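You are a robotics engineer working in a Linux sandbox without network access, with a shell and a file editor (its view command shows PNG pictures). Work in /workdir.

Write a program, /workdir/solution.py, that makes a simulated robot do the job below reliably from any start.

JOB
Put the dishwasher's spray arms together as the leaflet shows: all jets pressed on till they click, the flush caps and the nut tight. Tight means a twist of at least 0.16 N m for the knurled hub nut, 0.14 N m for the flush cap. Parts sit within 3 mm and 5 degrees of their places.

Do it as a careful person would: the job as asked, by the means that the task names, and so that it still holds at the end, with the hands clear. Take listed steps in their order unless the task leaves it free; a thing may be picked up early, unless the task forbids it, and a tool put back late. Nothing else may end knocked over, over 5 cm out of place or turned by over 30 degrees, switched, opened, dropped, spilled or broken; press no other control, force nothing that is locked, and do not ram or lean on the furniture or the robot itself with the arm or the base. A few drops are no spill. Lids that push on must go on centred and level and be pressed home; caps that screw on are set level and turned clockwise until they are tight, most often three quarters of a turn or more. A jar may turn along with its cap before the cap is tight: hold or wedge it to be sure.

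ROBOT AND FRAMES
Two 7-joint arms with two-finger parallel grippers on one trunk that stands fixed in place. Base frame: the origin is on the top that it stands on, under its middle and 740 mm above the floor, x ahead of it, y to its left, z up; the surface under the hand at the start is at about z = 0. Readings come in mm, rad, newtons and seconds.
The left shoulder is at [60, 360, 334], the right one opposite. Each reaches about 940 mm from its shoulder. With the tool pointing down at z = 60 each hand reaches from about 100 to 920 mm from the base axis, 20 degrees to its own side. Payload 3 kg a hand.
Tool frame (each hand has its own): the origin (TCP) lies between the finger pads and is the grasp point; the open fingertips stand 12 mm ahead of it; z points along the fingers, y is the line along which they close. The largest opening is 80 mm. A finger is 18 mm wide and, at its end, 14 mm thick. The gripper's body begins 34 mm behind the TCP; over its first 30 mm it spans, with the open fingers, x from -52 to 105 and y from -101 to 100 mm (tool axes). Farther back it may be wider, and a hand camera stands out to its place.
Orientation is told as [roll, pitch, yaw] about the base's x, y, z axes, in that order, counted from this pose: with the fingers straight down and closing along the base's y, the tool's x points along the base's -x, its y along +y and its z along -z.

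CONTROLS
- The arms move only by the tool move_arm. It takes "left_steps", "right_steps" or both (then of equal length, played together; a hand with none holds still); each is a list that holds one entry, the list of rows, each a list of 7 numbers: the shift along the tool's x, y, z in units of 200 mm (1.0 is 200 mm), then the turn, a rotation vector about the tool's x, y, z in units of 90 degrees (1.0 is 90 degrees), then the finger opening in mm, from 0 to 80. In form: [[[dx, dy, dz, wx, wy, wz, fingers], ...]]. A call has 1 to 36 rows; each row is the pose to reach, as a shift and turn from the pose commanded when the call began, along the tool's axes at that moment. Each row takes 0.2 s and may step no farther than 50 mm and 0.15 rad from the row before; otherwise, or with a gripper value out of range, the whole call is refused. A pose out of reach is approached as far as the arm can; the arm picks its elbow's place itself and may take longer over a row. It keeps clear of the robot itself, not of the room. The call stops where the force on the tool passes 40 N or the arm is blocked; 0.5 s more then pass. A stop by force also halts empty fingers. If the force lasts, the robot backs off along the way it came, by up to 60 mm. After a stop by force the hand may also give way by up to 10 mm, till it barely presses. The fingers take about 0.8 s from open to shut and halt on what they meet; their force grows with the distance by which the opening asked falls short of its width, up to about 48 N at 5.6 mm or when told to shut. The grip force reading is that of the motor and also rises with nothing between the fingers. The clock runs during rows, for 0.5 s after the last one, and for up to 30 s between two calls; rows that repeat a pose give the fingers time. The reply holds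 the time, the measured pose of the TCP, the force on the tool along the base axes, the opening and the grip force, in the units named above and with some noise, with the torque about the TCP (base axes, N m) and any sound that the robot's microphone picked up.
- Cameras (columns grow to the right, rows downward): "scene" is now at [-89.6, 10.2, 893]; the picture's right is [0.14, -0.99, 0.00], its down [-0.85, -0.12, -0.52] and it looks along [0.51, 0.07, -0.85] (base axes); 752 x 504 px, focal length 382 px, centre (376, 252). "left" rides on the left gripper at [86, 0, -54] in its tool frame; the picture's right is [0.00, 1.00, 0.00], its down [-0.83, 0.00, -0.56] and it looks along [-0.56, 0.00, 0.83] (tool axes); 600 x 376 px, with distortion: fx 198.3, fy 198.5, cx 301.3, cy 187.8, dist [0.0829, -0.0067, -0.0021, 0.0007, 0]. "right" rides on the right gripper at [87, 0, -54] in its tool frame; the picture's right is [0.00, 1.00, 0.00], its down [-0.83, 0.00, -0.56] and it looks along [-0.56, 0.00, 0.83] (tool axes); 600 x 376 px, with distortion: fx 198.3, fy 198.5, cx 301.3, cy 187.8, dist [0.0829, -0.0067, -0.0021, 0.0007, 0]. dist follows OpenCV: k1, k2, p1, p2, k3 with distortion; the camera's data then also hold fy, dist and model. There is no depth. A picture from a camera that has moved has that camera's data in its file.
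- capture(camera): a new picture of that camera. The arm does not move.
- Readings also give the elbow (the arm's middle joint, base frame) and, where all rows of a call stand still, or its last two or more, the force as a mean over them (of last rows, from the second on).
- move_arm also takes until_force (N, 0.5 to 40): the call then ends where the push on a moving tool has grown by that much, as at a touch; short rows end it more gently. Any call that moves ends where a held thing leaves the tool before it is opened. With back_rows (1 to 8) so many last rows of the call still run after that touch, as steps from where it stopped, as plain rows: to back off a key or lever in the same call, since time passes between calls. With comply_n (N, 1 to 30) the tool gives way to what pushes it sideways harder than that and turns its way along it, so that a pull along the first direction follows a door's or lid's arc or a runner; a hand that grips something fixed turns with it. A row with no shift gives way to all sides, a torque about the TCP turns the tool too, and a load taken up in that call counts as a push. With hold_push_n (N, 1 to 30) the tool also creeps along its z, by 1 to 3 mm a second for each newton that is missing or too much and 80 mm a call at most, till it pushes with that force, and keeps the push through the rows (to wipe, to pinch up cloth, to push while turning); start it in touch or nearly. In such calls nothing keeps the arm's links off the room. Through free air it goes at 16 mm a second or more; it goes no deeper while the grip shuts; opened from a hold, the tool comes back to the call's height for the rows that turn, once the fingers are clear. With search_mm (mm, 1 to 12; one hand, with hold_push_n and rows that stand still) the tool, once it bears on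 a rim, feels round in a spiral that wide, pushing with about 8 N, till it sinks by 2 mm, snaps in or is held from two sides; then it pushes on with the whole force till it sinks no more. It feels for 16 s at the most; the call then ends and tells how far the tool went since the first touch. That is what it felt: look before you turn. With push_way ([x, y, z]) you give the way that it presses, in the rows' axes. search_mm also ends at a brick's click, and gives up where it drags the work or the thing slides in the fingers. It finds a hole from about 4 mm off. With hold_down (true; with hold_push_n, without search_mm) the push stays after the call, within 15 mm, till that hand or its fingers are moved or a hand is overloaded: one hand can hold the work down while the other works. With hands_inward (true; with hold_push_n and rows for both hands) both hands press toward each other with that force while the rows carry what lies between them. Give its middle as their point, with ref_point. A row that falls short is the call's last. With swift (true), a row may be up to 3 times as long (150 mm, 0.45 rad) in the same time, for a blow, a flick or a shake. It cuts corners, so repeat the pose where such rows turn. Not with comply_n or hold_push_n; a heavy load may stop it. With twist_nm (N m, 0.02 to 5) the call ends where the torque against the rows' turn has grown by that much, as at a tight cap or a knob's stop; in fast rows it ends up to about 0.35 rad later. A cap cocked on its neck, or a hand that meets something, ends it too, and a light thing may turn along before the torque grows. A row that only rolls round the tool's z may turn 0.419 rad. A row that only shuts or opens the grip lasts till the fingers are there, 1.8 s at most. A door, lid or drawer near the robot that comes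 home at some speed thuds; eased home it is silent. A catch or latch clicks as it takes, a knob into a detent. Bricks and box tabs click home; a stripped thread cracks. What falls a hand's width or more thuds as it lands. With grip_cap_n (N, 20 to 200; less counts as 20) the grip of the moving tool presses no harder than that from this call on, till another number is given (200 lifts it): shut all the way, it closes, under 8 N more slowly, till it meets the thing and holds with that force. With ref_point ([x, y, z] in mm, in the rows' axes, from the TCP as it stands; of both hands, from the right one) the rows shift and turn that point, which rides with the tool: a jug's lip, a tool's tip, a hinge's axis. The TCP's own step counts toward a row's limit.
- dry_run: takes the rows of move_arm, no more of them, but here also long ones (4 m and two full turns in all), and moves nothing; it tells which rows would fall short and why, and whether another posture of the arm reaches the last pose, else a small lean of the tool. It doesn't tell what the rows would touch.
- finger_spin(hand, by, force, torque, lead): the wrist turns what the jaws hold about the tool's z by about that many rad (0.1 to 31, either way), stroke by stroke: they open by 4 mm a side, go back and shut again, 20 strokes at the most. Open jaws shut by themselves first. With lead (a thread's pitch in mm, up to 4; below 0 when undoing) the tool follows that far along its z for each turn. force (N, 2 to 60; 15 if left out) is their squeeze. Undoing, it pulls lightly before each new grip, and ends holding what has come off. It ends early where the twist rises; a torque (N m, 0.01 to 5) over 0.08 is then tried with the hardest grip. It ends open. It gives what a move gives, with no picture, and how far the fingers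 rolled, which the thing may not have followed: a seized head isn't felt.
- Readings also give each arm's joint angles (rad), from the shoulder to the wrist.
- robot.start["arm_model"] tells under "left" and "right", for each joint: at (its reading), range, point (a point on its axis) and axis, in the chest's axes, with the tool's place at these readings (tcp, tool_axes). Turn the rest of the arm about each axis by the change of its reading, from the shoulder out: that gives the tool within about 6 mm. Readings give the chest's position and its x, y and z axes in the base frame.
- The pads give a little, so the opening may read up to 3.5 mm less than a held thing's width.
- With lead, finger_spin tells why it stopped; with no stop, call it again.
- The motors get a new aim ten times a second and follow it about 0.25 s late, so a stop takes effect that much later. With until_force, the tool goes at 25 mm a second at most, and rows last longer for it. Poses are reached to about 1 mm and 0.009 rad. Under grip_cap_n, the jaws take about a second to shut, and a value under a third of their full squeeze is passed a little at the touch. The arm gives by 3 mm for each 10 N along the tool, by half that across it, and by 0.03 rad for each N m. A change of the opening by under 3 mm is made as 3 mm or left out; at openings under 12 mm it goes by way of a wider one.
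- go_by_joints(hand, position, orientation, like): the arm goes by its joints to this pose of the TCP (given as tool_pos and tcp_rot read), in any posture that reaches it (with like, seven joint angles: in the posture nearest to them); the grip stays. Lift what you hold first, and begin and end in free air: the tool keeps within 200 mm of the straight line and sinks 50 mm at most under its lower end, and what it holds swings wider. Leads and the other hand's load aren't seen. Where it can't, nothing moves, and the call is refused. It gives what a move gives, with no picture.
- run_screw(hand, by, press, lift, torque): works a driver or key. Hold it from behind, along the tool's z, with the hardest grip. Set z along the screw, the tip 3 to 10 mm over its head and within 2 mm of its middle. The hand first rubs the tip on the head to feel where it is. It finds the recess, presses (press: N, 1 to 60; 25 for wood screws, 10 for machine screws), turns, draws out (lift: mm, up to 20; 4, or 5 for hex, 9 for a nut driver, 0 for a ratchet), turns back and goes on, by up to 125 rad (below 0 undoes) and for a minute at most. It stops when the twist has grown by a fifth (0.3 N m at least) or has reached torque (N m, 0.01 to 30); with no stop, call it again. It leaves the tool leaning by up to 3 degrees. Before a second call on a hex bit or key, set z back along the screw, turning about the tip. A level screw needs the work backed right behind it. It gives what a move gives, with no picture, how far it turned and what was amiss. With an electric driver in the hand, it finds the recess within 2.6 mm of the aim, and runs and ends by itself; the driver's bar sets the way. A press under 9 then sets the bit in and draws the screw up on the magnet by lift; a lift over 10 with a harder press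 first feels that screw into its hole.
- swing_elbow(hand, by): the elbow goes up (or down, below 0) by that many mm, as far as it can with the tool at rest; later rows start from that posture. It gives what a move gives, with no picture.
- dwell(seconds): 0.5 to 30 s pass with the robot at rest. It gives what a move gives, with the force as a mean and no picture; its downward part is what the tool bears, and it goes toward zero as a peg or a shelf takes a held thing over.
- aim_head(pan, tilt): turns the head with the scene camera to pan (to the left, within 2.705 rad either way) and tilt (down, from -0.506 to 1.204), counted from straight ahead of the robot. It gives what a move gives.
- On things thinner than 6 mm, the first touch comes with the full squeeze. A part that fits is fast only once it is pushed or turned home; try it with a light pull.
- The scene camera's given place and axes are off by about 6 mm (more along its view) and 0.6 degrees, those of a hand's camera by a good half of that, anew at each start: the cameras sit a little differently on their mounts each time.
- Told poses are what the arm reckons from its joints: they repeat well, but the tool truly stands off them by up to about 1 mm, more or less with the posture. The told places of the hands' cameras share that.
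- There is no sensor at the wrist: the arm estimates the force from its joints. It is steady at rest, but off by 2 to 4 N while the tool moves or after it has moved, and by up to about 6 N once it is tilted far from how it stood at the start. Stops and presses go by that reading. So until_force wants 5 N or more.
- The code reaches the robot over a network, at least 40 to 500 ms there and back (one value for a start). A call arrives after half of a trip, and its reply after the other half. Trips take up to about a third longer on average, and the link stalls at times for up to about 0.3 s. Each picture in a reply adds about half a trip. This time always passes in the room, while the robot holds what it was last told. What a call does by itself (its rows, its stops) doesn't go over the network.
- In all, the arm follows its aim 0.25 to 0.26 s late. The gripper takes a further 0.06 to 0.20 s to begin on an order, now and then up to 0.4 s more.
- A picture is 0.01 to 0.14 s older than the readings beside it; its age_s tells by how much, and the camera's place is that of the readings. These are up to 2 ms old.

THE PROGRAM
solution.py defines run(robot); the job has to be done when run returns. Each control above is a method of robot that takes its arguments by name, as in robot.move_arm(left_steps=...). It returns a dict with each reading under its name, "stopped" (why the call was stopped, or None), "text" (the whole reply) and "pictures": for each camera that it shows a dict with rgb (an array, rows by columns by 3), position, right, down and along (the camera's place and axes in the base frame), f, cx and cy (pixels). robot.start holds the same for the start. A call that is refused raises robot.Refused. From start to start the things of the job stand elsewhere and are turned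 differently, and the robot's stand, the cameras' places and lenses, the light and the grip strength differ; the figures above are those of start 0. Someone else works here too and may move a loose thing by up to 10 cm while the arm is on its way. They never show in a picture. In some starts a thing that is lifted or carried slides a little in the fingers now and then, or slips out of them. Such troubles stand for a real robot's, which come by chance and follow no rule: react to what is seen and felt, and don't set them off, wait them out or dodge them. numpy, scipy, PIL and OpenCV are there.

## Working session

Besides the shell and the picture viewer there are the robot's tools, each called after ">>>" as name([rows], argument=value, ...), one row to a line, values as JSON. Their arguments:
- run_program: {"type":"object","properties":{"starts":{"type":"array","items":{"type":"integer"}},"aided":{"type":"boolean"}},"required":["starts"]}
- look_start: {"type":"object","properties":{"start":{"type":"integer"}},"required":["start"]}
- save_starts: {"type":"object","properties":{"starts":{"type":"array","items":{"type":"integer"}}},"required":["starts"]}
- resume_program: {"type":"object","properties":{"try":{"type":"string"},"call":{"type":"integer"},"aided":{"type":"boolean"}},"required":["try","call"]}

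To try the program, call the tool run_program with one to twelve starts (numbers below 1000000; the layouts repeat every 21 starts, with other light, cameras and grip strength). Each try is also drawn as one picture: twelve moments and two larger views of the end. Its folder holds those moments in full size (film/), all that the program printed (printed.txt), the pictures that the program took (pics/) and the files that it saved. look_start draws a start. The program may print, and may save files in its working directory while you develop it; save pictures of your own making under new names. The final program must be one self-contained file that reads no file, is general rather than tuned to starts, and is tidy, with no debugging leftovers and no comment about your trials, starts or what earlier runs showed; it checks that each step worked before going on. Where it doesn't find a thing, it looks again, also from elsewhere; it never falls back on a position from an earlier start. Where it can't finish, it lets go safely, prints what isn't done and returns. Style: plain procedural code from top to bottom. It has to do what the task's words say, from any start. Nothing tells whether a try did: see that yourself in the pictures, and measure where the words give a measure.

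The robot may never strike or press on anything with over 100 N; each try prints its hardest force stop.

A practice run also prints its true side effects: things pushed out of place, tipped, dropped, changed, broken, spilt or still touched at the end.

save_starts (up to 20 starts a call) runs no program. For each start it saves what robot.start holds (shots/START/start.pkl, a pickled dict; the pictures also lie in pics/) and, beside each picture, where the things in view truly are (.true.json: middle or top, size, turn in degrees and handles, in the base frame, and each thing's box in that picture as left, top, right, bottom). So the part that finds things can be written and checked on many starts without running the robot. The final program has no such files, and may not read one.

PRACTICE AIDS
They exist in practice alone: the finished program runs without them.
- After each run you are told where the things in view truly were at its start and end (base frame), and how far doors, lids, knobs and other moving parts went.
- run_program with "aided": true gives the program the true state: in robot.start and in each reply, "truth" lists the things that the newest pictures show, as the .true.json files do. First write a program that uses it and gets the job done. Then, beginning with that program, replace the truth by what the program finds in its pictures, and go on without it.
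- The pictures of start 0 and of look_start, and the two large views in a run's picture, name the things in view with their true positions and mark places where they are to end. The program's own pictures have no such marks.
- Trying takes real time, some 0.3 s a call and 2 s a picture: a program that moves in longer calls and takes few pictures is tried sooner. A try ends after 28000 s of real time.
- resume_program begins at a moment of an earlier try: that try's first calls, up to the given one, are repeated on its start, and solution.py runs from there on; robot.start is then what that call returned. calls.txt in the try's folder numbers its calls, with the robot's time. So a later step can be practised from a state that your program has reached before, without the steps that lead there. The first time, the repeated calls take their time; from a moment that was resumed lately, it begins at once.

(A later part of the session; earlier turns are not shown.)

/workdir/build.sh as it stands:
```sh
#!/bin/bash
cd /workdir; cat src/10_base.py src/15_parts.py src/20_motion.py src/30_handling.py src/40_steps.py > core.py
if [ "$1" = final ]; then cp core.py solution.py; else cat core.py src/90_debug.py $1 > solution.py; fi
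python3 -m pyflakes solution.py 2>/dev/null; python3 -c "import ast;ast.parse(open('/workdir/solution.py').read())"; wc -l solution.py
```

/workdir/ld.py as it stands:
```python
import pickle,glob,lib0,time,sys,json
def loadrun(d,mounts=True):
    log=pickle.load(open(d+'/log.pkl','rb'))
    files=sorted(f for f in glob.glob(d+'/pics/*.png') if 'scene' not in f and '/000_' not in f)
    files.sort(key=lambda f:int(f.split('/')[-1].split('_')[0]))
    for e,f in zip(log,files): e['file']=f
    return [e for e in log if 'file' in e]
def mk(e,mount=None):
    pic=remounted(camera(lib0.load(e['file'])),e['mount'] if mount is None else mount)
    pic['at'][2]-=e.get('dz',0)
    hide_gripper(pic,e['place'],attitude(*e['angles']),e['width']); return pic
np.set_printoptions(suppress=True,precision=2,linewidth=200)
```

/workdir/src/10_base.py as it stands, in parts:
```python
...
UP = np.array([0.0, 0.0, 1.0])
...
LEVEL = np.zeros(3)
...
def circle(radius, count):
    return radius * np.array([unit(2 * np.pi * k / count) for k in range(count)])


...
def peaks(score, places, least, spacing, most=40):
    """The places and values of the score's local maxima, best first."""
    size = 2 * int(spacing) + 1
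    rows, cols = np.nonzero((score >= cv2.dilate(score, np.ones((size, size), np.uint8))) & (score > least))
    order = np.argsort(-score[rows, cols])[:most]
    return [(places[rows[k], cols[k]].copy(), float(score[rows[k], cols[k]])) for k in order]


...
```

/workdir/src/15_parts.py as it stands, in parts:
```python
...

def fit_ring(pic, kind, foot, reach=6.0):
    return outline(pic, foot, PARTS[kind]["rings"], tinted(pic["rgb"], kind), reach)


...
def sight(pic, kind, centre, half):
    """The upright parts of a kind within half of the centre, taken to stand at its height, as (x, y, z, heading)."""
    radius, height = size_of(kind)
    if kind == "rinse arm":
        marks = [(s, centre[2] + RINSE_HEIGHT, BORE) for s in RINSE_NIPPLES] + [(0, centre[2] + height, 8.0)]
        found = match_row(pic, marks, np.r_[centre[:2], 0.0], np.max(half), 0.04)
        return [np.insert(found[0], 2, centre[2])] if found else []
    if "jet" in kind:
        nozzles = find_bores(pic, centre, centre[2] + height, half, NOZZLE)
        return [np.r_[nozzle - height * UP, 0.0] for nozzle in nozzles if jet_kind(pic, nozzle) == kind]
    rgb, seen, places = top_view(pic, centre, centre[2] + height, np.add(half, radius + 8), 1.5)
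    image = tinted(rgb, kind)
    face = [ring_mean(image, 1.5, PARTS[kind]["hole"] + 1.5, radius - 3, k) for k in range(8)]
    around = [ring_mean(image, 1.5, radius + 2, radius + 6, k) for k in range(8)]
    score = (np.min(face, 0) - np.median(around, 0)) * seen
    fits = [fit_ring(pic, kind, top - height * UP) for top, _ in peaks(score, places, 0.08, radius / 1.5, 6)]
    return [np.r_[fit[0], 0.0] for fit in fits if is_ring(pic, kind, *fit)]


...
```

View /workdir/v/a.png

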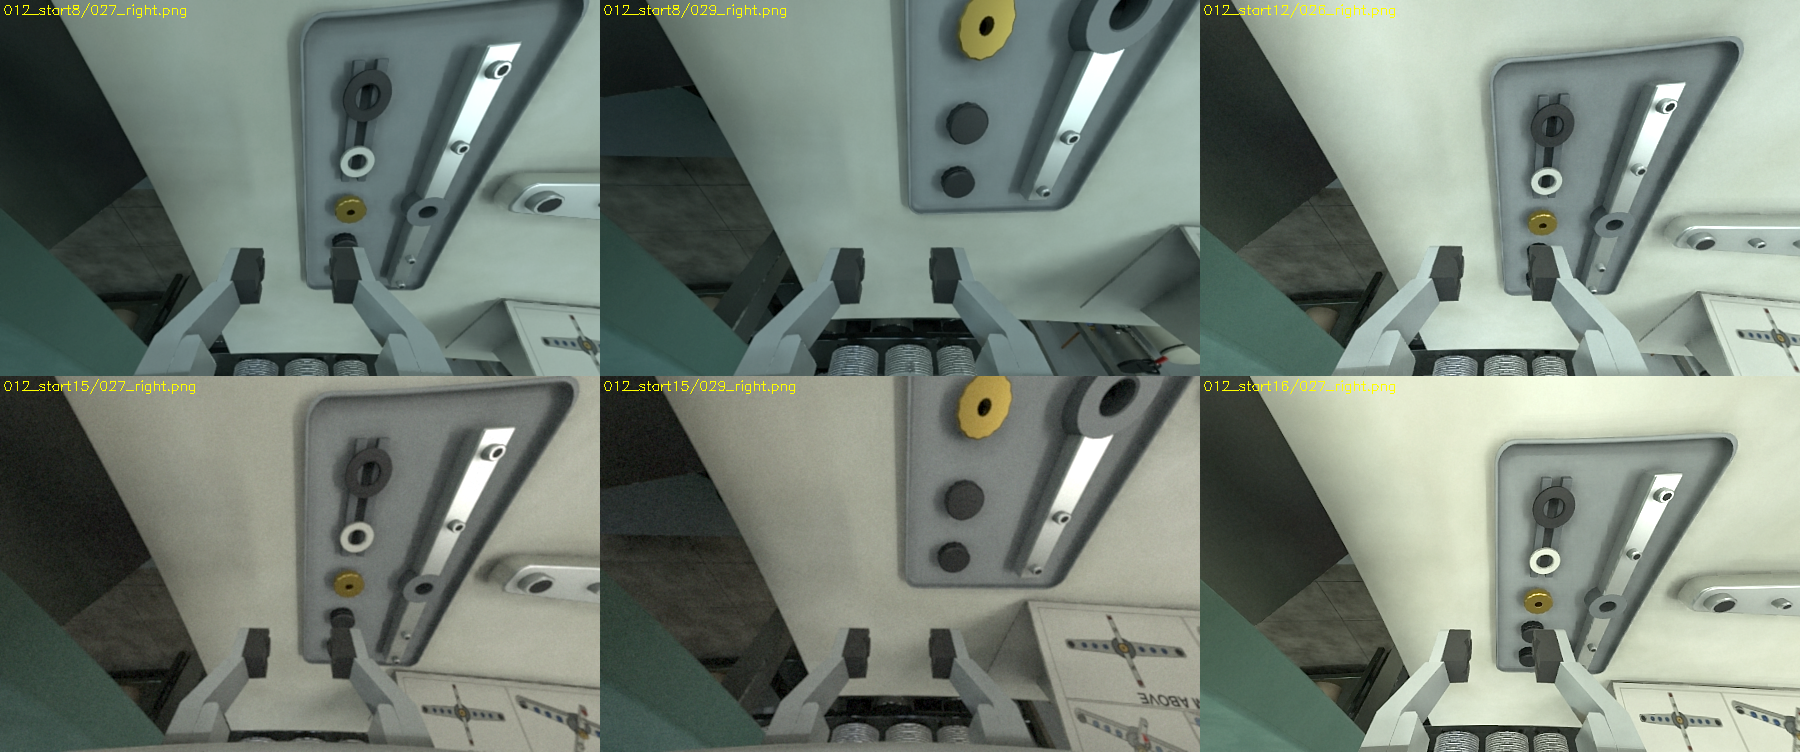

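```bash
cd /workdir; python3 - <<'E'
s=open('src/15_parts.py').read()
s=s.replace('''    fits = [fit_ring(pic, kind, top - height * UP) for top, _ in peaks(score, places, 0.08, radius / 1.5, 6)]
''','''    fits = [max((fit_ring(pic, kind, top - height * UP + nudge) for nudge in np.r_[[LEVEL], circle(5, 4)]), key=lambda fit: fit[1])
            for top, _ in peaks(score, places, 0.08, radius / 1.5, 6)]
''').replace('def fit_ring(pic, kind, foot, reach=6.0):','def fit_ring(pic, kind, foot, reach=4.0):')
open('src/15_parts.py','w').write(s)
E
./build.sh; python3 t4.py "flush cap" "hub seal" washer "hub nut"
```

```text
979 solution.py
flush cap hit 24 err [0.93 0.31] [0.86 1.19] t 0.28
   miss 1 [(8, '029_right', [-36.0, 58.0])]
   false 0 []
hub seal hit 14 err [0.45 0.24] [0.86 1.39] t 0.25
   miss 0 []
   false 41 [(3, '028_right', [528.0, -265.0]), (3, '028_right', [589.0, -268.0]), (3, '031_right', [527.0, -268.0]), (3, '031_right', [583.0, -270.0]), (3, '/094_left', [508.0, 344.0]), (8, '022_right', [442.0, -251.0]), (8, '029_right', [575.0, -408.0]), (8, '029_right', [513.0, -411.0]), (8, '031_right', [574.0, -414.0]), (8, '031_right', [513.0, -415.0]), (8, '034_right', [570.0, -413.0]), (8, '034_right', [512.0, -415.0]), (12, '028_right', [599.0, -250.0]), (12, '028_right', [538.0, -253.0])]
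washer hit 12 err [0.9  0.19] [0.87 1.38] t 0.25
   miss 0 []
   false 0 []
hub nut hit 34 err [0.36 0.12] [0.88 1.3 ] t 0.1
   miss 0 []
   false 0 []
```

>>> run_program(starts=[0,1,2,3,8,15], aided=true)

```text
start 0: the program ran to its end; ended at 325 s after 245 calls; force stops 0; side effects: none; picture: runs/014_start0/film.png
truly, at the start (base frame, mm): wash arm middle [482.0, 114.0, 34.0], turned -88.0 degrees; hub seal middle [365.0, -265.0, 14.0], turned -89.0 degrees; rinse arm middle [476.0, -186.0, 15.0], turned -89.0 degrees; bearing washer middle [419.0, -264.0, 14.0], turned -89.0 degrees; knurled hub nut middle [477.0, -263.0, 11.0], turned -89.0 degrees; blue wash jet middle [338.0, 523.0, 13.0], turned -88.0 degrees; blue wash jet middle [350.0, 369.0, 9.0], turned 54.0 degrees; blue wash jet middle [396.0, 525.0, 13.0], turned -88.0 degrees; blue wash jet middle [502.0, 450.0, 13.0], turned 107.0 degrees; blue wash jet middle [453.0, 527.0, 13.0], turned -88.0 degrees; blue wash jet middle [519.0, 371.0, 9.0], turned -4.0 degrees; flush cap middle [537.0, -263.0, 11.0], turned -89.0 degrees; flush cap middle [595.0, -262.0, 11.0], turned -89.0 degrees; red rinse jet middle [510.0, 529.0, 13.0], turned -88.0 degrees; white rinse jet middle [584.0, 314.0, 9.0], turned 49.0 degrees; white rinse jet middle [568.0, 531.0, 13.0], turned -88.0 degrees
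truly, at the end (base frame, mm): wash arm middle [484.0, 110.0, 34.0], turned -87.0 degrees; hub seal middle [365.0, -265.0, 14.0], turned -89.0 degrees; rinse arm middle [476.0, -186.0, 15.0], turned -89.0 degrees; bearing washer middle [419.0, -264.0, 14.0], turned -89.0 degrees; knurled hub nut middle [477.0, -263.0, 11.0], turned -89.0 degrees; blue wash jet middle [338.0, 523.0, 13.0], turned -88.0 degrees; blue wash jet middle [354.0, 330.0, 10.0], turned -30.0 degrees; blue wash jet middle [493.0, -44.0, 29.0], turned -77.0 degrees; blue wash jet middle [488.0, 40.0, 29.0], turned 109.0 degrees; blue wash jet middle [490.0, -2.0, 29.0], turned -78.0 degrees; blue wash jet middle [480.0, 179.0, 29.0], turned -5.0 degrees; flush cap middle [537.0, -263.0, 11.0], turned -89.0 degrees; flush cap middle [595.0, -262.0, 11.0], turned -89.0 degrees; red rinse jet middle [510.0, 529.0, 13.0], turned -88.0 degrees; white rinse jet middle [584.0, 314.0, 9.0], turned 49.0 degrees; red rinse jet middle [347.0, 456.0, 13.0], turned 53.0 degrees
 hands: the left hand did not get to [350. 368. 110.]: out of reach
clear the hands: the left hand did not get to [350. 368. 110.]: out of reach
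while clearing the hands: the left hand did not get to [350. 368. 110.]: out of reach
while clearing the hands: the left hand did not get to [350. 368. 110.]: out of reach
while clearing the hands: the left hand did not get to [350. 368. 110.]: out of reach
clear the hands: the left hand did not get to [350. 368. 110.]: out of reach
while clearing the hands: the left hand did not get to [350. 368. 110.]: out of reach
while clearing the hands: the left hand did not get to [350. 368. 110.]: out of reach
while clearing the hands: the left hand did not get to [350. 368. 110.]: out of reach
clear the hands: the left hand did not get to [350. 368. 110.]: out of reach
while clearing the hands: the left hand did not get to [350. 368. 110.]: out of reach
while clearing the hands: the left hand did not get to [350. 368. 110.]: out of reach
while clearing the hands: the left hand did not get to [350. 368. 110.]: out of reach
clear the hands: the left hand did not get to [350. 368. 110.]: out of reach
while clearing the hands: the left hand did not get to [350. 368. 110.]: out of reach
while clearing the hands: the left hand did not get to [350. 368. 110.]: out of reach
while clearing the hands: the left hand did not get to [350. 368. 110.]: out of reach
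clear the hands: the left hand did not get to [350. 368. 110.]: out of reach
while clearing the hands: the left hand did not get to [350. 368. 110.]: out of reach
while clearing the hands: the left hand did not get to [350. 368. 110.]: out of reach
while clearing the hands: the left hand did not get to [350. 368. 110.]: out of reach
clear the hands: the left hand did not get to [350. 368. 110.]: out of reach
while clearing the hands: the left hand did not get to [350. 368. 110.]: out of reach
while clearing the hands: the left hand did not get to [350. 368. 110.]: out of reach
while clearing the hands: the left hand did not get to [350. 368. 110.]: out of reach
Not done: press on the blue jet at 112 mm; press on the blue jet at 154 mm; put on the right flush cap; tighten the right flush cap; put on the left flush cap; tighten the left flush cap; put on the hub seal; put on the rinse arm; put on the washer; put on the hub nut; tighten the hub nut; press on the white jet at -72 mm; press on the white jet at 72 mm; press on the red jet at 124 mm; press on the red jet at -124 mm

start 1: the program ran to its end; ended at 971 s after 622 calls; force stops 0; side effects: none; picture: runs/014_start1/film.png
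truly, at the start (base frame, mm): wash arm middle [452.0, 33.0, 34.0], turned 89.0 degrees; hub seal middle [376.0, -363.0, 14.0], turned -88.0 degrees; rinse arm middle [485.0, -282.0, 15.0], turned -88.0 degrees; bearing washer middle [430.0, -361.0, 14.0], turned -88.0 degrees; knurled hub nut middle [488.0, -358.0, 11.0], turned -88.0 degrees; blue wash jet middle [325.0, 410.0, 13.0], turned -90.0 degrees; blue wash jet middle [551.0, 155.0, 9.0], turned -118.0 degrees; blue wash jet middle [383.0, 410.0, 13.0], turned -90.0 degrees; blue wash jet middle [549.0, 225.0, 9.0], turned 117.0 degrees; blue wash jet middle [440.0, 410.0, 13.0], turned -90.0 degrees; blue wash jet middle [414.0, 303.0, 13.0], turned 108.0 degrees; flush cap middle [548.0, -356.0, 11.0], turned -88.0 degrees; flush cap middle [606.0, -354.0, 11.0], turned -88.0 degrees; red rinse jet middle [498.0, 410.0, 13.0], turned -90.0 degrees; white rinse jet middle [411.0, 349.0, 13.0], turned -4.0 degrees; white rinse jet middle [555.0, 410.0, 13.0], turned -90.0 degrees
truly, at the end (base frame, mm): wash arm middle [445.0, 34.0, 34.0], turned 90.0 degrees; hub seal middle [445.0, 35.0, 30.0], turned -86.0 degrees; rinse arm middle [446.0, 34.0, 43.0], turned -90.0 degrees; bearing washer middle [445.0, 35.0, 50.0], turned -88.0 degrees; knurled hub nut middle [445.0, 34.0, 67.0], turned -86.0 degrees; blue wash jet middle [444.0, -78.0, 29.0], turned -89.0 degrees; blue wash jet middle [446.0, 188.0, 29.0], turned -117.0 degrees; blue wash jet middle [444.0, -120.0, 29.0], turned -89.0 degrees; blue wash jet middle [446.0, 146.0, 29.0], turned 118.0 degrees; blue wash jet middle [445.0, 104.0, 29.0], turned -89.0 degrees; blue wash jet middle [445.0, -36.0, 29.0], turned 114.0 degrees; flush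 cap middle [444.0, -174.0, 27.0], turned -87.0 degrees; flush cap middle [446.0, 242.0, 27.0], turned -86.0 degrees; red rinse jet middle [499.0, 407.0, 13.0], turned -89.0 degrees; white rinse jet middle [413.0, 346.0, 13.0], turned -3.0 degrees; white rinse jet middle [556.0, 408.0, 13.0], turned -89.0 degrees
 p=[448.6 243.1  15.3] F=[-1.3, 0.5, 0.2] Tz=-0.14 w=46.4 gf=0.1
[  891.8 #580] locate_arm  left 208 -> ({..},{70: '[447.29 104.72  37.  ]', 112: '[447.47 146.81  37.  ]', 154: '[447.71 188.83  37.  ]'}) arm=[446.9  34.8] 89.7
[  898.5 #582] lower  left [447.96 242.78  50.  ] [-1.58  0.    0.  ] -> 0.00 p=[447.8 242.5  50. ] F=[-0.7, 0.9, 0.7] Tz=-0.11 w=56.2 gf=0.0
[  900.9 #583] lower  left [447.96 242.78  15.  ] [-1.58  0.    0.  ] -> -0.10 p=[447.5 243.3  14.9] F=[-1.8, 1.9, 0.4] Tz=-0.09 w=56.2 gf=0.1
[  905.5 #587] fingers  left 0 -> None p=[448.1 243.1  14.8] F=[-2.9, 3.0, 4.7] Tz=0.12 w=38.2 gf=44.7
tighten the hub nut: the right hand did not get to [447.  35. 110.]: out of reach
[  909.5 #589] fingers  left 46.20 -> None p=[447.8 242.8  14.7] F=[-0.5, 0.2, -1.0] Tz=-0.05 w=46.2 gf=0.0
[  916.5 #593] locate_arm  left 208 -> ({..},{70: '[446.86 103.96  37.  ]', 112: '[447.08 146.05  37.  ]', 154: '[447.28 188.05  37.  ]'}) arm=[446.5  34. ] 89.7
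[  923.1 #595] lower  left [447.55 242.02  50.  ] [-1.58  0.    0.  ] -> -0.80 p=[447.5 242.4  49.2] F=[-0.8, -0.9, 1.6] Tz=-0.18 w=56.2 gf=0.0
[  929.3 #600] lower  left [447.55 242.02  15.  ] [-1.58  0.    0.  ] -> -0.50 p=[447.5 241.2  14.5] F=[-0.8, -0.1, 0.9] Tz=-0.16 w=56.2 gf=0.1
[  934.9 #605] fingers  left 0 -> None p=[448.1 241.3  14.3] F=[-1.6, 0.7, -0.1] Tz=-0.11 w=38.4 gf=45.1
tighten the hub nut: the right hand did not get to [447.  34. 110.]: out of reach
[  939.1 #607] fingers  left 46.40 -> None p=[447.7 241.4  14.1] F=[-1.3, -0.2, -0.4] Tz=-0.19 w=46.4 gf=0.1
[  946.3 #611] locate_arm  left 208 -> ({..},{70: '[446.17 104.89  37.  ]', 112: '[446.36 146.81  37.  ]', 154: '[446.53 188.71  37.  ]'}) arm=[445.9  34.8] 89.8
[  952.9 #613] lower  left [446.77 242.8   50.  ] [-1.58  0.    0.  ] -> -0.40 p=[446.  242.5  49.6] F=[-0.9, -0.9, 1.5] Tz=-0.08 w=56.4 gf=0.1
[  957.1 #616] lower  left [446.77 242.8   15.  ] [-1.58  0.    0.  ] -> 0.90 p=[446.9 242.6  15.9] F=[-1.3, -0.4, 0.9] Tz=0.0 w=56.4 gf=0.1
[  958.8 #617] fingers  left 0 -> None p=[447.1 242.6  15.9] F=[-1.3, 0.5, 0.7] Tz=-0.18 w=38.4 gf=44.9
tighten the hub nut: the right hand did not get to [446.  35. 110.]: out of reach
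[  963.4 #619] fingers  left 46.40 -> None p=[446.5 242.8  15.7] F=[-0.2, -0.2, -0.6] Tz=0.01 w=46.4 gf=0.0
[  964.8 #620] ===== clear the hands (cpu 20)
Not done: tighten the hub nut; press on the white jet at -72 mm; press on the white jet at 72 mm; press on the red jet at 124 mm; press on the red jet at -124 mm

start 2: the program ran to its end; ended at 1271 s after 946 calls; force stops 0; side effects: none; picture: runs/014_start2/film.png
truly, at the start (base frame, mm): wash arm middle [437.0, 16.0, 34.0], turned -90.0 degrees; hub seal middle [338.0, -355.0, 14.0], turned -91.0 degrees; rinse arm middle [452.0, -280.0, 15.0], turned -91.0 degrees; bearing washer middle [392.0, -356.0, 14.0], turned -91.0 degrees; knurled hub nut middle [450.0, -357.0, 11.0], turned -91.0 degrees; blue wash jet middle [336.0, 392.0, 13.0], turned -83.0 degrees; blue wash jet middle [357.0, 333.0, 13.0], turned 51.0 degrees; blue wash jet middle [393.0, 399.0, 13.0], turned -83.0 degrees; blue wash jet middle [537.0, 172.0, 9.0], turned -120.0 degrees; blue wash jet middle [450.0, 406.0, 13.0], turned -83.0 degrees; blue wash jet middle [516.0, 236.0, 9.0], turned 33.0 degrees; flush cap middle [510.0, -359.0, 11.0], turned -91.0 degrees; flush cap middle [568.0, -360.0, 11.0], turned -91.0 degrees; red rinse jet middle [507.0, 412.0, 13.0], turned -83.0 degrees; white rinse jet middle [464.0, 348.0, 13.0], turned 44.0 degrees; white rinse jet middle [565.0, 419.0, 13.0], turned -83.0 degrees
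truly, at the end (base frame, mm): wash arm middle [430.0, 32.0, 34.0], turned -87.0 degrees; hub seal middle [430.0, 33.0, 30.0], turned -92.0 degrees; rinse arm middle [430.0, 33.0, 43.0], turned -87.0 degrees; bearing washer middle [430.0, 32.0, 50.0], turned -91.0 degrees; knurled hub nut middle [430.0, 32.0, 67.0], turned -91.0 degrees; blue wash jet middle [426.0, 102.0, 29.0], turned -80.0 degrees; blue wash jet middle [436.0, -122.0, 29.0], turned 54.0 degrees; blue wash jet middle [435.0, -80.0, 29.0], turned -80.0 degrees; blue wash jet middle [423.0, 186.0, 29.0], turned -117.0 degrees; blue wash jet middle [433.0, -38.0, 29.0], turned -81.0 degrees; blue wash jet middle [425.0, 144.0, 29.0], turned 34.0 degrees; flush cap middle [439.0, -176.0, 27.0], turned -103.0 degrees; flush cap middle [420.0, 240.0, 27.0], turned -90.0 degrees; red rinse jet middle [508.0, 413.0, 13.0], turned -84.0 degrees; white rinse jet middle [464.0, 349.0, 13.0], turned 43.0 degrees; white rinse jet middle [565.0, 419.0, 13.0], turned -84.0 degrees
.20 -> None p=[421.4 239.6  15.1] F=[1.5, -0.2, -0.1] Tz=-0.02 w=46.2 gf=0.0
[ 1200.9 #908] locate_arm  left 208 -> ({..},{70: '[426.69 101.72  37.  ]', 112: '[424.92 143.93  37.  ]', 154: '[423.26 186.09  37.  ]'}) arm=[429.5  32. ] 92.3
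[ 1206.9 #910] lower  left [421.06 239.84  50.  ] [-1.53  0.    0.  ] -> -0.27 p=[421.6 239.8  49.7] F=[0.9, -0.1, -0.3] Tz=0.03 w=56.2 gf=0.1
[ 1210.7 #913] lower  left [421.06 239.84  15.  ] [-1.53  0.    0.  ] -> 0.23 p=[420.6 239.7  15.2] F=[1.6, -0.8, 0.5] Tz=-0.02 w=56.2 gf=0.1
[ 1215.1 #918] fingers  left 0 -> None p=[420.9 240.3  15.2] F=[1.7, -0.8, 0.5] Tz=-0.03 w=38.2 gf=37.3
tighten the hub nut: the right hand did not get to [429.  32. 110.]: out of reach
[ 1219.6 #920] fingers  left 46.20 -> None p=[420.8 240.1  15.1] F=[1.1, -0.5, 0.0] Tz=-0.02 w=46.2 gf=0.0
[ 1226.1 #924] locate_arm  left 208 -> ({..},{70: '[426.52 101.34  37.  ]', 112: '[424.74 143.67  37.  ]', 154: '[422.95 185.84  37.  ]'}) arm=[429.5  31.7] 92.4
[ 1232.2 #926] lower  left [420.68 239.53  50.  ] [-1.53  0.    0.  ] -> 0.03 p=[420.5 239.5  50. ] F=[-0.2, -1.4, 1.3] Tz=0.18 w=56.2 gf=0.1
[ 1234.4 #927] lower  left [420.68 239.53  15.  ] [-1.53  0.    0.  ] -> -0.37 p=[421.1 239.3  14.6] F=[1.4, -1.3, 1.0] Tz=0.0 w=56.2 gf=0.0
[ 1237.7 #930] fingers  left 0 -> None p=[420.6 239.6  14.6] F=[2.1, -1.1, 1.8] Tz=0.06 w=38.2 gf=36.9
tighten the hub nut: the right hand did not get to [429.  32. 110.]: out of reach
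[ 1241.8 #932] fingers  left 46.20 -> None p=[420.6 239.6  14.6] F=[0.5, -0.6, 0.6] Tz=-0.15 w=46.2 gf=0.0
[ 1249.0 #936] locate_arm  left 208 -> ({..},{70: '[426.36 102.05  37.  ]', 112: '[424.62 144.09  37.  ]', 154: '[422.8  186.26  37.  ]'}) arm=[429.3  32.2] 92.4
[ 1255.1 #938] lower  left [420.54 240.05  50.  ] [-1.53  0.    0.  ] -> -0.17 p=[420.5 240.4  49.8] F=[0.8, -1.0, -0.1] Tz=0.04 w=56.2 gf=0.1
[ 1258.1 #940] lower  left [420.54 240.05  15.  ] [-1.53  0.    0.  ] -> 0.03 p=[420.7 239.8  15. ] F=[0.2, -0.4, 0.7] Tz=0.02 w=56.2 gf=0.0
[ 1259.9 #941] fingers  left 0 -> None p=[420.8 239.7  15.1] F=[1.7, -0.6, -0.1] Tz=-0.04 w=38.2 gf=36.8
tighten the hub nut: the right hand did not get to [429.  32. 110.]: out of reach
[ 1264.0 #943] fingers  left 46.20 -> None p=[420.5 240.   15. ] F=[0.8, 0.3, 0.9] Tz=0.02 w=46.2 gf=0.0
[ 1265.3 #944] ===== clear the hands (cpu 23)
Not done: tighten the hub nut; press on the white jet at -72 mm; press on the white jet at 72 mm; press on the red jet at 124 mm; press on the red jet at -124 mm

start 3: the program ran to its end; ended at 860 s after 638 calls; force stops 0; side effects: none; picture: runs/014_start3/film.png
truly, at the start (base frame, mm): wash arm middle [485.0, 133.0, 34.0], turned -92.0 degrees; hub seal middle [352.0, -257.0, 14.0], turned -93.0 degrees; rinse arm middle [468.0, -187.0, 15.0], turned -93.0 degrees; bearing washer middle [406.0, -260.0, 14.0], turned -93.0 degrees; knurled hub nut middle [464.0, -263.0, 11.0], turned -93.0 degrees; blue wash jet middle [333.0, 501.0, 13.0], turned -86.0 degrees; blue wash jet middle [562.0, 286.0, 9.0], turned -88.0 degrees; blue wash jet middle [391.0, 504.0, 13.0], turned -86.0 degrees; blue wash jet middle [539.0, 407.0, 13.0], turned -59.0 degrees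; blue wash jet middle [448.0, 508.0, 13.0], turned -86.0 degrees; blue wash jet middle [343.0, 434.0, 13.0], turned -108.0 degrees; flush cap middle [524.0, -267.0, 11.0], turned -93.0 degrees; flush cap middle [582.0, -270.0, 11.0], turned -93.0 degrees; red rinse jet middle [505.0, 511.0, 13.0], turned -86.0 degrees; white rinse jet middle [581.0, 338.0, 9.0], turned -94.0 degrees; white rinse jet middle [563.0, 515.0, 13.0], turned -86.0 degrees
truly, at the end (base frame, mm): wash arm middle [485.0, 139.0, 34.0], turned -90.0 degrees; hub seal middle [486.0, 139.0, 30.0], turned -93.0 degrees; rinse arm middle [485.0, 139.0, 43.0], turned -90.0 degrees; bearing washer middle [486.0, 139.0, 50.0], turned -90.0 degrees; knurled hub nut middle [485.0, 139.0, 67.0], turned -93.0 degrees; blue wash jet middle [485.0, 27.0, 29.0], turned -83.0 degrees; blue wash jet middle [486.0, 293.0, 29.0], turned -86.0 degrees; blue wash jet middle [485.0, -15.0, 29.0], turned -84.0 degrees; blue wash jet middle [485.0, 251.0, 29.0], turned -57.0 degrees; blue wash jet middle [485.0, 209.0, 29.0], turned -84.0 degrees; blue wash jet middle [485.0, 69.0, 29.0], turned -106.0 degrees; flush cap middle [485.0, -69.0, 27.0], turned -94.0 degrees; flush cap middle [486.0, 347.0, 27.0], turned -91.0 degrees; red rinse jet middle [505.0, 512.0, 13.0], turned -86.0 degrees; white rinse jet middle [581.0, 338.0, 9.0], turned -94.0 degrees; white rinse jet middle [563.0, 515.0, 13.0], turned -86.0 degrees
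left 46.40 -> None p=[487.7 348.   14.9] F=[-0.5, 0.5, 2.0] Tz=-0.08 w=46.2 gf=0.0
[  794.8 #602] locate_arm  left 208 -> ({..},{70: '[485.62 209.    37.  ]', 112: '[486.05 251.21  37.  ]', 154: '[486.31 293.37  37.  ]'}) arm=[485.1 139.2] 89.5
[  800.7 #604] lower  left [486.77 347.19  50.  ] [-1.58  0.    0.  ] -> 0.19 p=[486.8 347.5  50.2] F=[-2.7, 0.7, 0.7] Tz=-0.09 w=56.4 gf=0.2
[  802.9 #605] lower  left [486.77 347.19  15.  ] [-1.58  0.    0.  ] -> -0.21 p=[486.7 347.5  14.8] F=[1.8, -0.9, 2.1] Tz=-0.06 w=56.4 gf=0.1
[  804.5 #606] fingers  left 0 -> None p=[486.7 347.5  14.9] F=[1.5, 0.1, 1.4] Tz=-0.05 w=38.4 gf=36.4
tighten the hub nut: the right hand did not get to [485. 139. 110.]: out of reach
[  808.5 #608] fingers  left 46.40 -> None p=[486.6 347.6  14.8] F=[0.1, -1.2, 1.0] Tz=-0.13 w=46.2 gf=0.1
[  815.1 #612] locate_arm  left 208 -> ({..},{70: '[485.4  209.23  37.  ]', 112: '[485.49 251.31  37.  ]', 154: '[485.43 293.54  37.  ]'}) arm=[485.4 139.4] 90.0
[  820.9 #614] lower  left [485.47 347.36  50.  ] [-1.57  0.    0.  ] -> 0.19 p=[485.5 347.3  50.2] F=[0.5, 1.5, 0.3] Tz=-0.11 w=56.4 gf=0.0
[  823.1 #615] lower  left [485.47 347.36  15.  ] [-1.57  0.    0.  ] -> 0.79 p=[486.  347.3  15.8] F=[-0.9, 0.7, 0.2] Tz=0.1 w=56.4 gf=0.1
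[  825.7 #618] fingers  left 0 -> None p=[485.6 347.2  15.3] F=[-1.2, -0.4, 0.0] Tz=-0.12 w=38.4 gf=35.5
tighten the hub nut: the right hand did not get to [485. 139. 110.]: out of reach
[  829.7 #620] fingers  left 46.40 -> None p=[485.7 347.3  15.3] F=[-1.3, 0.4, -0.5] Tz=-0.07 w=46.5 gf=0.0
[  836.2 #624] locate_arm  left 208 -> ({..},{70: '[485.46 209.25  37.  ]', 112: '[485.42 251.38  37.  ]', 154: '[485.42 293.55  37.  ]'}) arm=[485.5 139.4] 90.0
[  842.0 #626] lower  left [485.4 347.4  50. ] [-1.57  0.    0.  ] -> 0.49 p=[485.3 346.8  50.5] F=[-0.4, 1.7, 0.8] Tz=-0.05 w=56.4 gf=0.1
[  847.2 #631] lower  left [485.4 347.4  15. ] [-1.57  0.    0.  ] -> -0.01 p=[484.9 346.8  15. ] F=[-0.2, 0.7, 1.2] Tz=-0.3 w=56.4 gf=0.0
[  849.4 #633] fingers  left 0 -> None p=[486.1 348.   14.8] F=[1.7, -0.4, 0.8] Tz=0.53 w=38.4 gf=35.6
tighten the hub nut: the right hand did not get to [485. 139. 110.]: out of reach
[  853.5 #635] fingers  left 46.40 -> None p=[486.3 347.1  14.8] F=[0.8, -0.6, 1.6] Tz=-0.06 w=46.2 gf=0.1
[  854.7 #636] ===== clear the hands (cpu 21)
Not done: tighten the hub nut; press on the white jet at -72 mm; press on the white jet at 72 mm; press on the red jet at 124 mm; press on the red jet at -124 mm

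start 8: the program ran to its end; ended at 192 s after 139 calls; force stops 0; side effects: none; picture: runs/014_start8/film.png
truly, at the start (base frame, mm): wash arm middle [441.0, -38.0, 34.0], turned -93.0 degrees; hub seal middle [338.0, -418.0, 14.0], turned -88.0 degrees; rinse arm middle [447.0, -337.0, 15.0], turned -88.0 degrees; bearing washer middle [392.0, -416.0, 14.0], turned -88.0 degrees; knurled hub nut middle [450.0, -414.0, 11.0], turned -88.0 degrees; blue wash jet middle [316.0, 380.0, 13.0], turned -85.0 degrees; blue wash jet middle [525.0, 183.0, 9.0], turned 20.0 degrees; blue wash jet middle [373.0, 385.0, 13.0], turned -85.0 degrees; blue wash jet middle [380.0, 292.0, 13.0], turned 132.0 degrees; blue wash jet middle [430.0, 390.0, 13.0], turned -85.0 degrees; blue wash jet middle [540.0, 226.0, 9.0], turned 9.0 degrees; flush cap middle [510.0, -412.0, 11.0], turned -88.0 degrees; flush cap middle [568.0, -410.0, 11.0], turned -88.0 degrees; red rinse jet middle [488.0, 395.0, 13.0], turned -85.0 degrees; white rinse jet middle [531.0, 303.0, 13.0], turned 160.0 degrees; white rinse jet middle [545.0, 399.0, 13.0], turned -85.0 degrees
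truly, at the end (base frame, mm): wash arm middle [441.0, -37.0, 34.0], turned -93.0 degrees; hub seal middle [338.0, -418.0, 14.0], turned -88.0 degrees; rinse arm middle [447.0, -337.0, 15.0], turned -88.0 degrees; bearing washer middle [392.0, -416.0, 14.0], turned -88.0 degrees; knurled hub nut middle [450.0, -414.0, 11.0], turned -88.0 degrees; blue wash jet middle [437.0, -107.0, 29.0], turned -84.0 degrees; blue wash jet middle [525.0, 183.0, 9.0], turned 20.0 degrees; blue wash jet middle [434.0, -148.0, 29.0], turned -84.0 degrees; blue wash jet middle [432.0, -190.0, 29.0], turned 132.0 degrees; blue wash jet middle [540.0, 226.0, 9.0], turned 9.0 degrees; flush cap middle [510.0, -412.0, 11.0], turned -88.0 degrees; flush cap middle [568.0, -410.0, 11.0], turned -88.0 degrees; red rinse jet middle [585.0, 163.0, 9.0], turned -16.0 degrees; grey jet tray middle [434.0, 356.0, 6.0], turned -85.0 degrees; grey arm tray middle [449.0, -379.0, 6.0], turned -88.0 degrees; burger press plunger middle [310.0, -770.0, 302.0], slid to -0.0 (shut 0.0, open 85.0)
truly, parts that move: burger press plunger slides from 0 (shut) to 85 (open) mm: -0 at the start, -0 to -0 on the way, -0 at the end
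07.1   45.8] F=[-0.4, -1.9, -0.5] Tz=-0.02 w=19.9 gf=44.7
[  163.3 #112] lower  left [ 439.14 -107.54   37.67] [0. 0. 0.] -> 0.50 p=[ 439.5 -107.8   38.2] F=[-1.5, -1.5, 2.1] Tz=-0.06 w=19.9 gf=45.3
[  169.9 #119] EVENT {'heard': 'snap'} [439.6, -107.9, 35.4] [-8.9, 5.5, 29.2] 19.9
[  170.9 #120] press  left {'left': '1.00'} -> True p=[ 438.9 -107.7   36.4] F=[-0.2, -1.8, -1.2] Tz=-0.12 w=19.9 gf=45.1
[  172.6 #121] fingers  left 27.90 -> None p=[ 438.9 -107.7   37.4] F=[0.1, -2.0, 0.8] Tz=-0.14 w=28.1 gf=0.1
[  173.7 #123] locate_arm  left -70 -> ({..},{..}) arm=[442.2 -36.3] 86.8
[  173.7 #123] ===== press on the blue jet at 70 mm (cpu 8)
press on the blue jet at 70 mm: the left hand did not get to [317. 381. 130.]: out of reach
press on the blue jet at 70 mm: the left hand did not get to [317. 381. 130.]: out of reach
press on the blue jet at 70 mm: the left hand did not get to [317. 381. 130.]: out of reach
press on the blue jet at 70 mm: the left hand did not get to [317. 381. 130.]: out of reach
press on the blue jet at 70 mm: the left hand did not get to [317. 381. 130.]: out of reach
press on the blue jet at 70 mm: the left hand did not get to [317. 381. 130.]: out of reach
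press on the blue jet at 70 mm: the left hand did not get to [317. 381. 130.]: out of reach
press on the blue jet at 70 mm: the left hand did not get to [317. 381. 130.]: out of reach
[  184.2 #131] ===== clear the hands (cpu 8)
clear the hands: the left hand did not get to [330. 344. 220.]: out of reach
clear the hands: the left hand did not get to [330. 344. 220.]: out of reach
clear the hands: the left hand did not get to [330. 344. 220.]: out of reach
clear the hands: the left hand did not get to [330. 344. 220.]: out of reach
clear the hands: the left hand did not get to [330. 344. 220.]: out of reach
clear the hands: the left hand did not get to [330. 344. 220.]: out of reach
clear the hands: the left hand did not get to [330. 344. 220.]: out of reach
clear the hands: the left hand did not get to [330. 344. 220.]: out of reach
Not done: press on the blue jet at 70 mm; press on the blue jet at 112 mm; press on the blue jet at 154 mm; put on the right flush cap; tighten the right flush cap; put on the left flush cap; tighten the left flush cap; put on the hub seal; put on the rinse arm; put on the washer; put on the hub nut; tighten the hub nut; press on the white jet at -72 mm; press on the white jet at 72 mm; press on the red jet at 124 mm; press on the red jet at -124 mm

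start 15: the program ran to its end; ended at 374 s after 251 calls; force stops 0; side effects: none; picture: runs/014_start15/film.png
truly, at the start (base frame, mm): wash arm middle [447.0, 17.0, 34.0], turned -95.0 degrees; hub seal middle [328.0, -360.0, 14.0], turned -90.0 degrees; rinse arm middle [440.0, -283.0, 15.0], turned -90.0 degrees; bearing washer middle [382.0, -360.0, 14.0], turned -90.0 degrees; knurled hub nut middle [440.0, -360.0, 11.0], turned -90.0 degrees; blue wash jet middle [325.0, 410.0, 13.0], turned -90.0 degrees; blue wash jet middle [440.0, 278.0, 9.0], turned 170.0 degrees; blue wash jet middle [382.0, 410.0, 13.0], turned -90.0 degrees; blue wash jet middle [421.0, 356.0, 13.0], turned -69.0 degrees; blue wash jet middle [440.0, 410.0, 13.0], turned -90.0 degrees; blue wash jet middle [574.0, 230.0, 9.0], turned 60.0 degrees; flush cap middle [500.0, -360.0, 11.0], turned -90.0 degrees; flush cap middle [558.0, -360.0, 11.0], turned -90.0 degrees; red rinse jet middle [497.0, 410.0, 13.0], turned -90.0 degrees; white rinse jet middle [532.0, 279.0, 9.0], turned -16.0 degrees; white rinse jet middle [555.0, 410.0, 13.0], turned -90.0 degrees
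truly, at the end (base frame, mm): wash arm middle [446.0, 20.0, 34.0], turned -96.0 degrees; hub seal middle [328.0, -360.0, 14.0], turned -90.0 degrees; rinse arm middle [440.0, -283.0, 15.0], turned -90.0 degrees; bearing washer middle [382.0, -360.0, 14.0], turned -90.0 degrees; knurled hub nut middle [440.0, -360.0, 11.0], turned -90.0 degrees; blue wash jet middle [453.0, 90.0, 29.0], turned -90.0 degrees; blue wash jet middle [440.0, 271.0, 9.0], turned 171.0 degrees; blue wash jet middle [439.0, -49.0, 29.0], turned -89.0 degrees; blue wash jet middle [431.0, -133.0, 29.0], turned -66.0 degrees; blue wash jet middle [435.0, -91.0, 29.0], turned -90.0 degrees; blue wash jet middle [574.0, 230.0, 9.0], turned 60.0 degrees; flush cap middle [500.0, -360.0, 11.0], turned -90.0 degrees; flush cap middle [558.0, -360.0, 11.0], turned -90.0 degrees; red rinse jet middle [499.0, 401.0, 13.0], turned -90.0 degrees; white rinse jet middle [532.0, 271.0, 9.0], turned -15.0 degrees; white rinse jet middle [556.0, 401.0, 13.0], turned -90.0 degrees
jet at 112 mm: the grip missed the blue jet
[  348.2 #239] triangulate blue jet (({..},[437.05 272.93   4.     0.  ]),({..},[436.9  271.91   4.     0.  ])) -> ([438.54 272.89   1.2 ],0.05) 
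[  348.2 #239] triangulate blue jet (({..},[437.05 272.93   4.     0.  ]),({..},[436.9  271.91   4.     0.  ])) -> ([438.54 272.89   1.2 ],0.05) 
[  349.7 #241] triangulate blue jet (({..},[437.05 272.93   4.     0.  ]),({..},[436.9  271.91   4.     0.  ]),({..},[438.48 273.04   1.2 -> ([438.68 272.98   0.93],0.07) 
[  349.7 #241] look_closer  left blue jet (({..},[437.05 272.93   4.     0.  ]),({..},[436.9  271.91   4.     0.  ]),({..},[438.48 273.04 -> [439.33 273.02   0.  ] 
[  349.7 #241] clutter {..} [439.33 250.52   7.  ] (10,7) -> 0.05850445 
[  349.7 #241] clutter {..} [439.33 295.52   7.  ] (10,7) -> 0.03300608 
[  353.3 #242] lower  left [439.33 273.02  37.  ] [0. 0. 0.] -> 0.24 p=[439.6 272.8  37.2] F=[0.4, -0.2, 0.1] Tz=0.03 w=28.8 gf=0.1
[  353.3 #243] triangulate blue jet (({..},[437.05 272.93   4.     0.  ]),({..},[436.9  271.91   4.     0.  ]),({..},[438.48 273.04   1.2 -> ([438.68 272.99   0.95],0.08) 
[  353.3 #243] look_closer  left blue jet (({..},[437.05 272.93   4.     0.  ]),({..},[436.9  271.91   4.     0.  ]),({..},[438.48 273.04 -> [439.33 273.02   0.  ] 
[  355.8 #244] lower  left [439.33 273.02  16.5 ] [0. 0. 0.] -> 1.04 p=[439.5 273.4  17.5] F=[1.7, -0.2, 3.3] Tz=-0.02 w=28.8 gf=0.1
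[  361.5 #245] fingers  left 0 -> None p=[439.  273.4  17.5] F=[0.4, 0.4, 3.2] Tz=0.01 w=23.3 gf=40.8
[  362.7 #246] fingers  left 29.00 -> None p=[439.1 273.2  17.5] F=[0.8, -0.2, 3.6] Tz=0.05 w=29.0 gf=0.1
[  364.0 #247] lower  left [439.33 273.02  24.2 ] [0. 0. 0.] -> -0.86 p=[439.3 272.7  23.3] F=[0.6, 0.8, -0.6] Tz=0.0 w=29.3 gf=0.0
[  369.7 #248] fingers  left 0 -> None p=[439.4 273.2  23.2] F=[0.4, 0.1, -0.9] Tz=0.01 w=22.8 gf=41.2
[  370.9 #249] fingers  left 29.00 -> None p=[439.4 273.2  23.2] F=[0.6, -0.2, -1.2] Tz=0.0 w=28.8 gf=0.0
press on the blue jet at 112 mm: the grip missed the blue jet
[  372.2 #250] ===== clear the hands (cpu 11)
Not done: press on the blue jet at 112 mm; press on the blue jet at 154 mm; put on the right flush cap; tighten the right flush cap; put on the left flush cap; tighten the left flush cap; put on the hub seal; put on the rinse arm; put on the washer; put on the hub nut; tighten the hub nut; press on the white jet at -72 mm; press on the white jet at 72 mm; press on the red jet at 124 mm; press on the red jet at -124 mm
```

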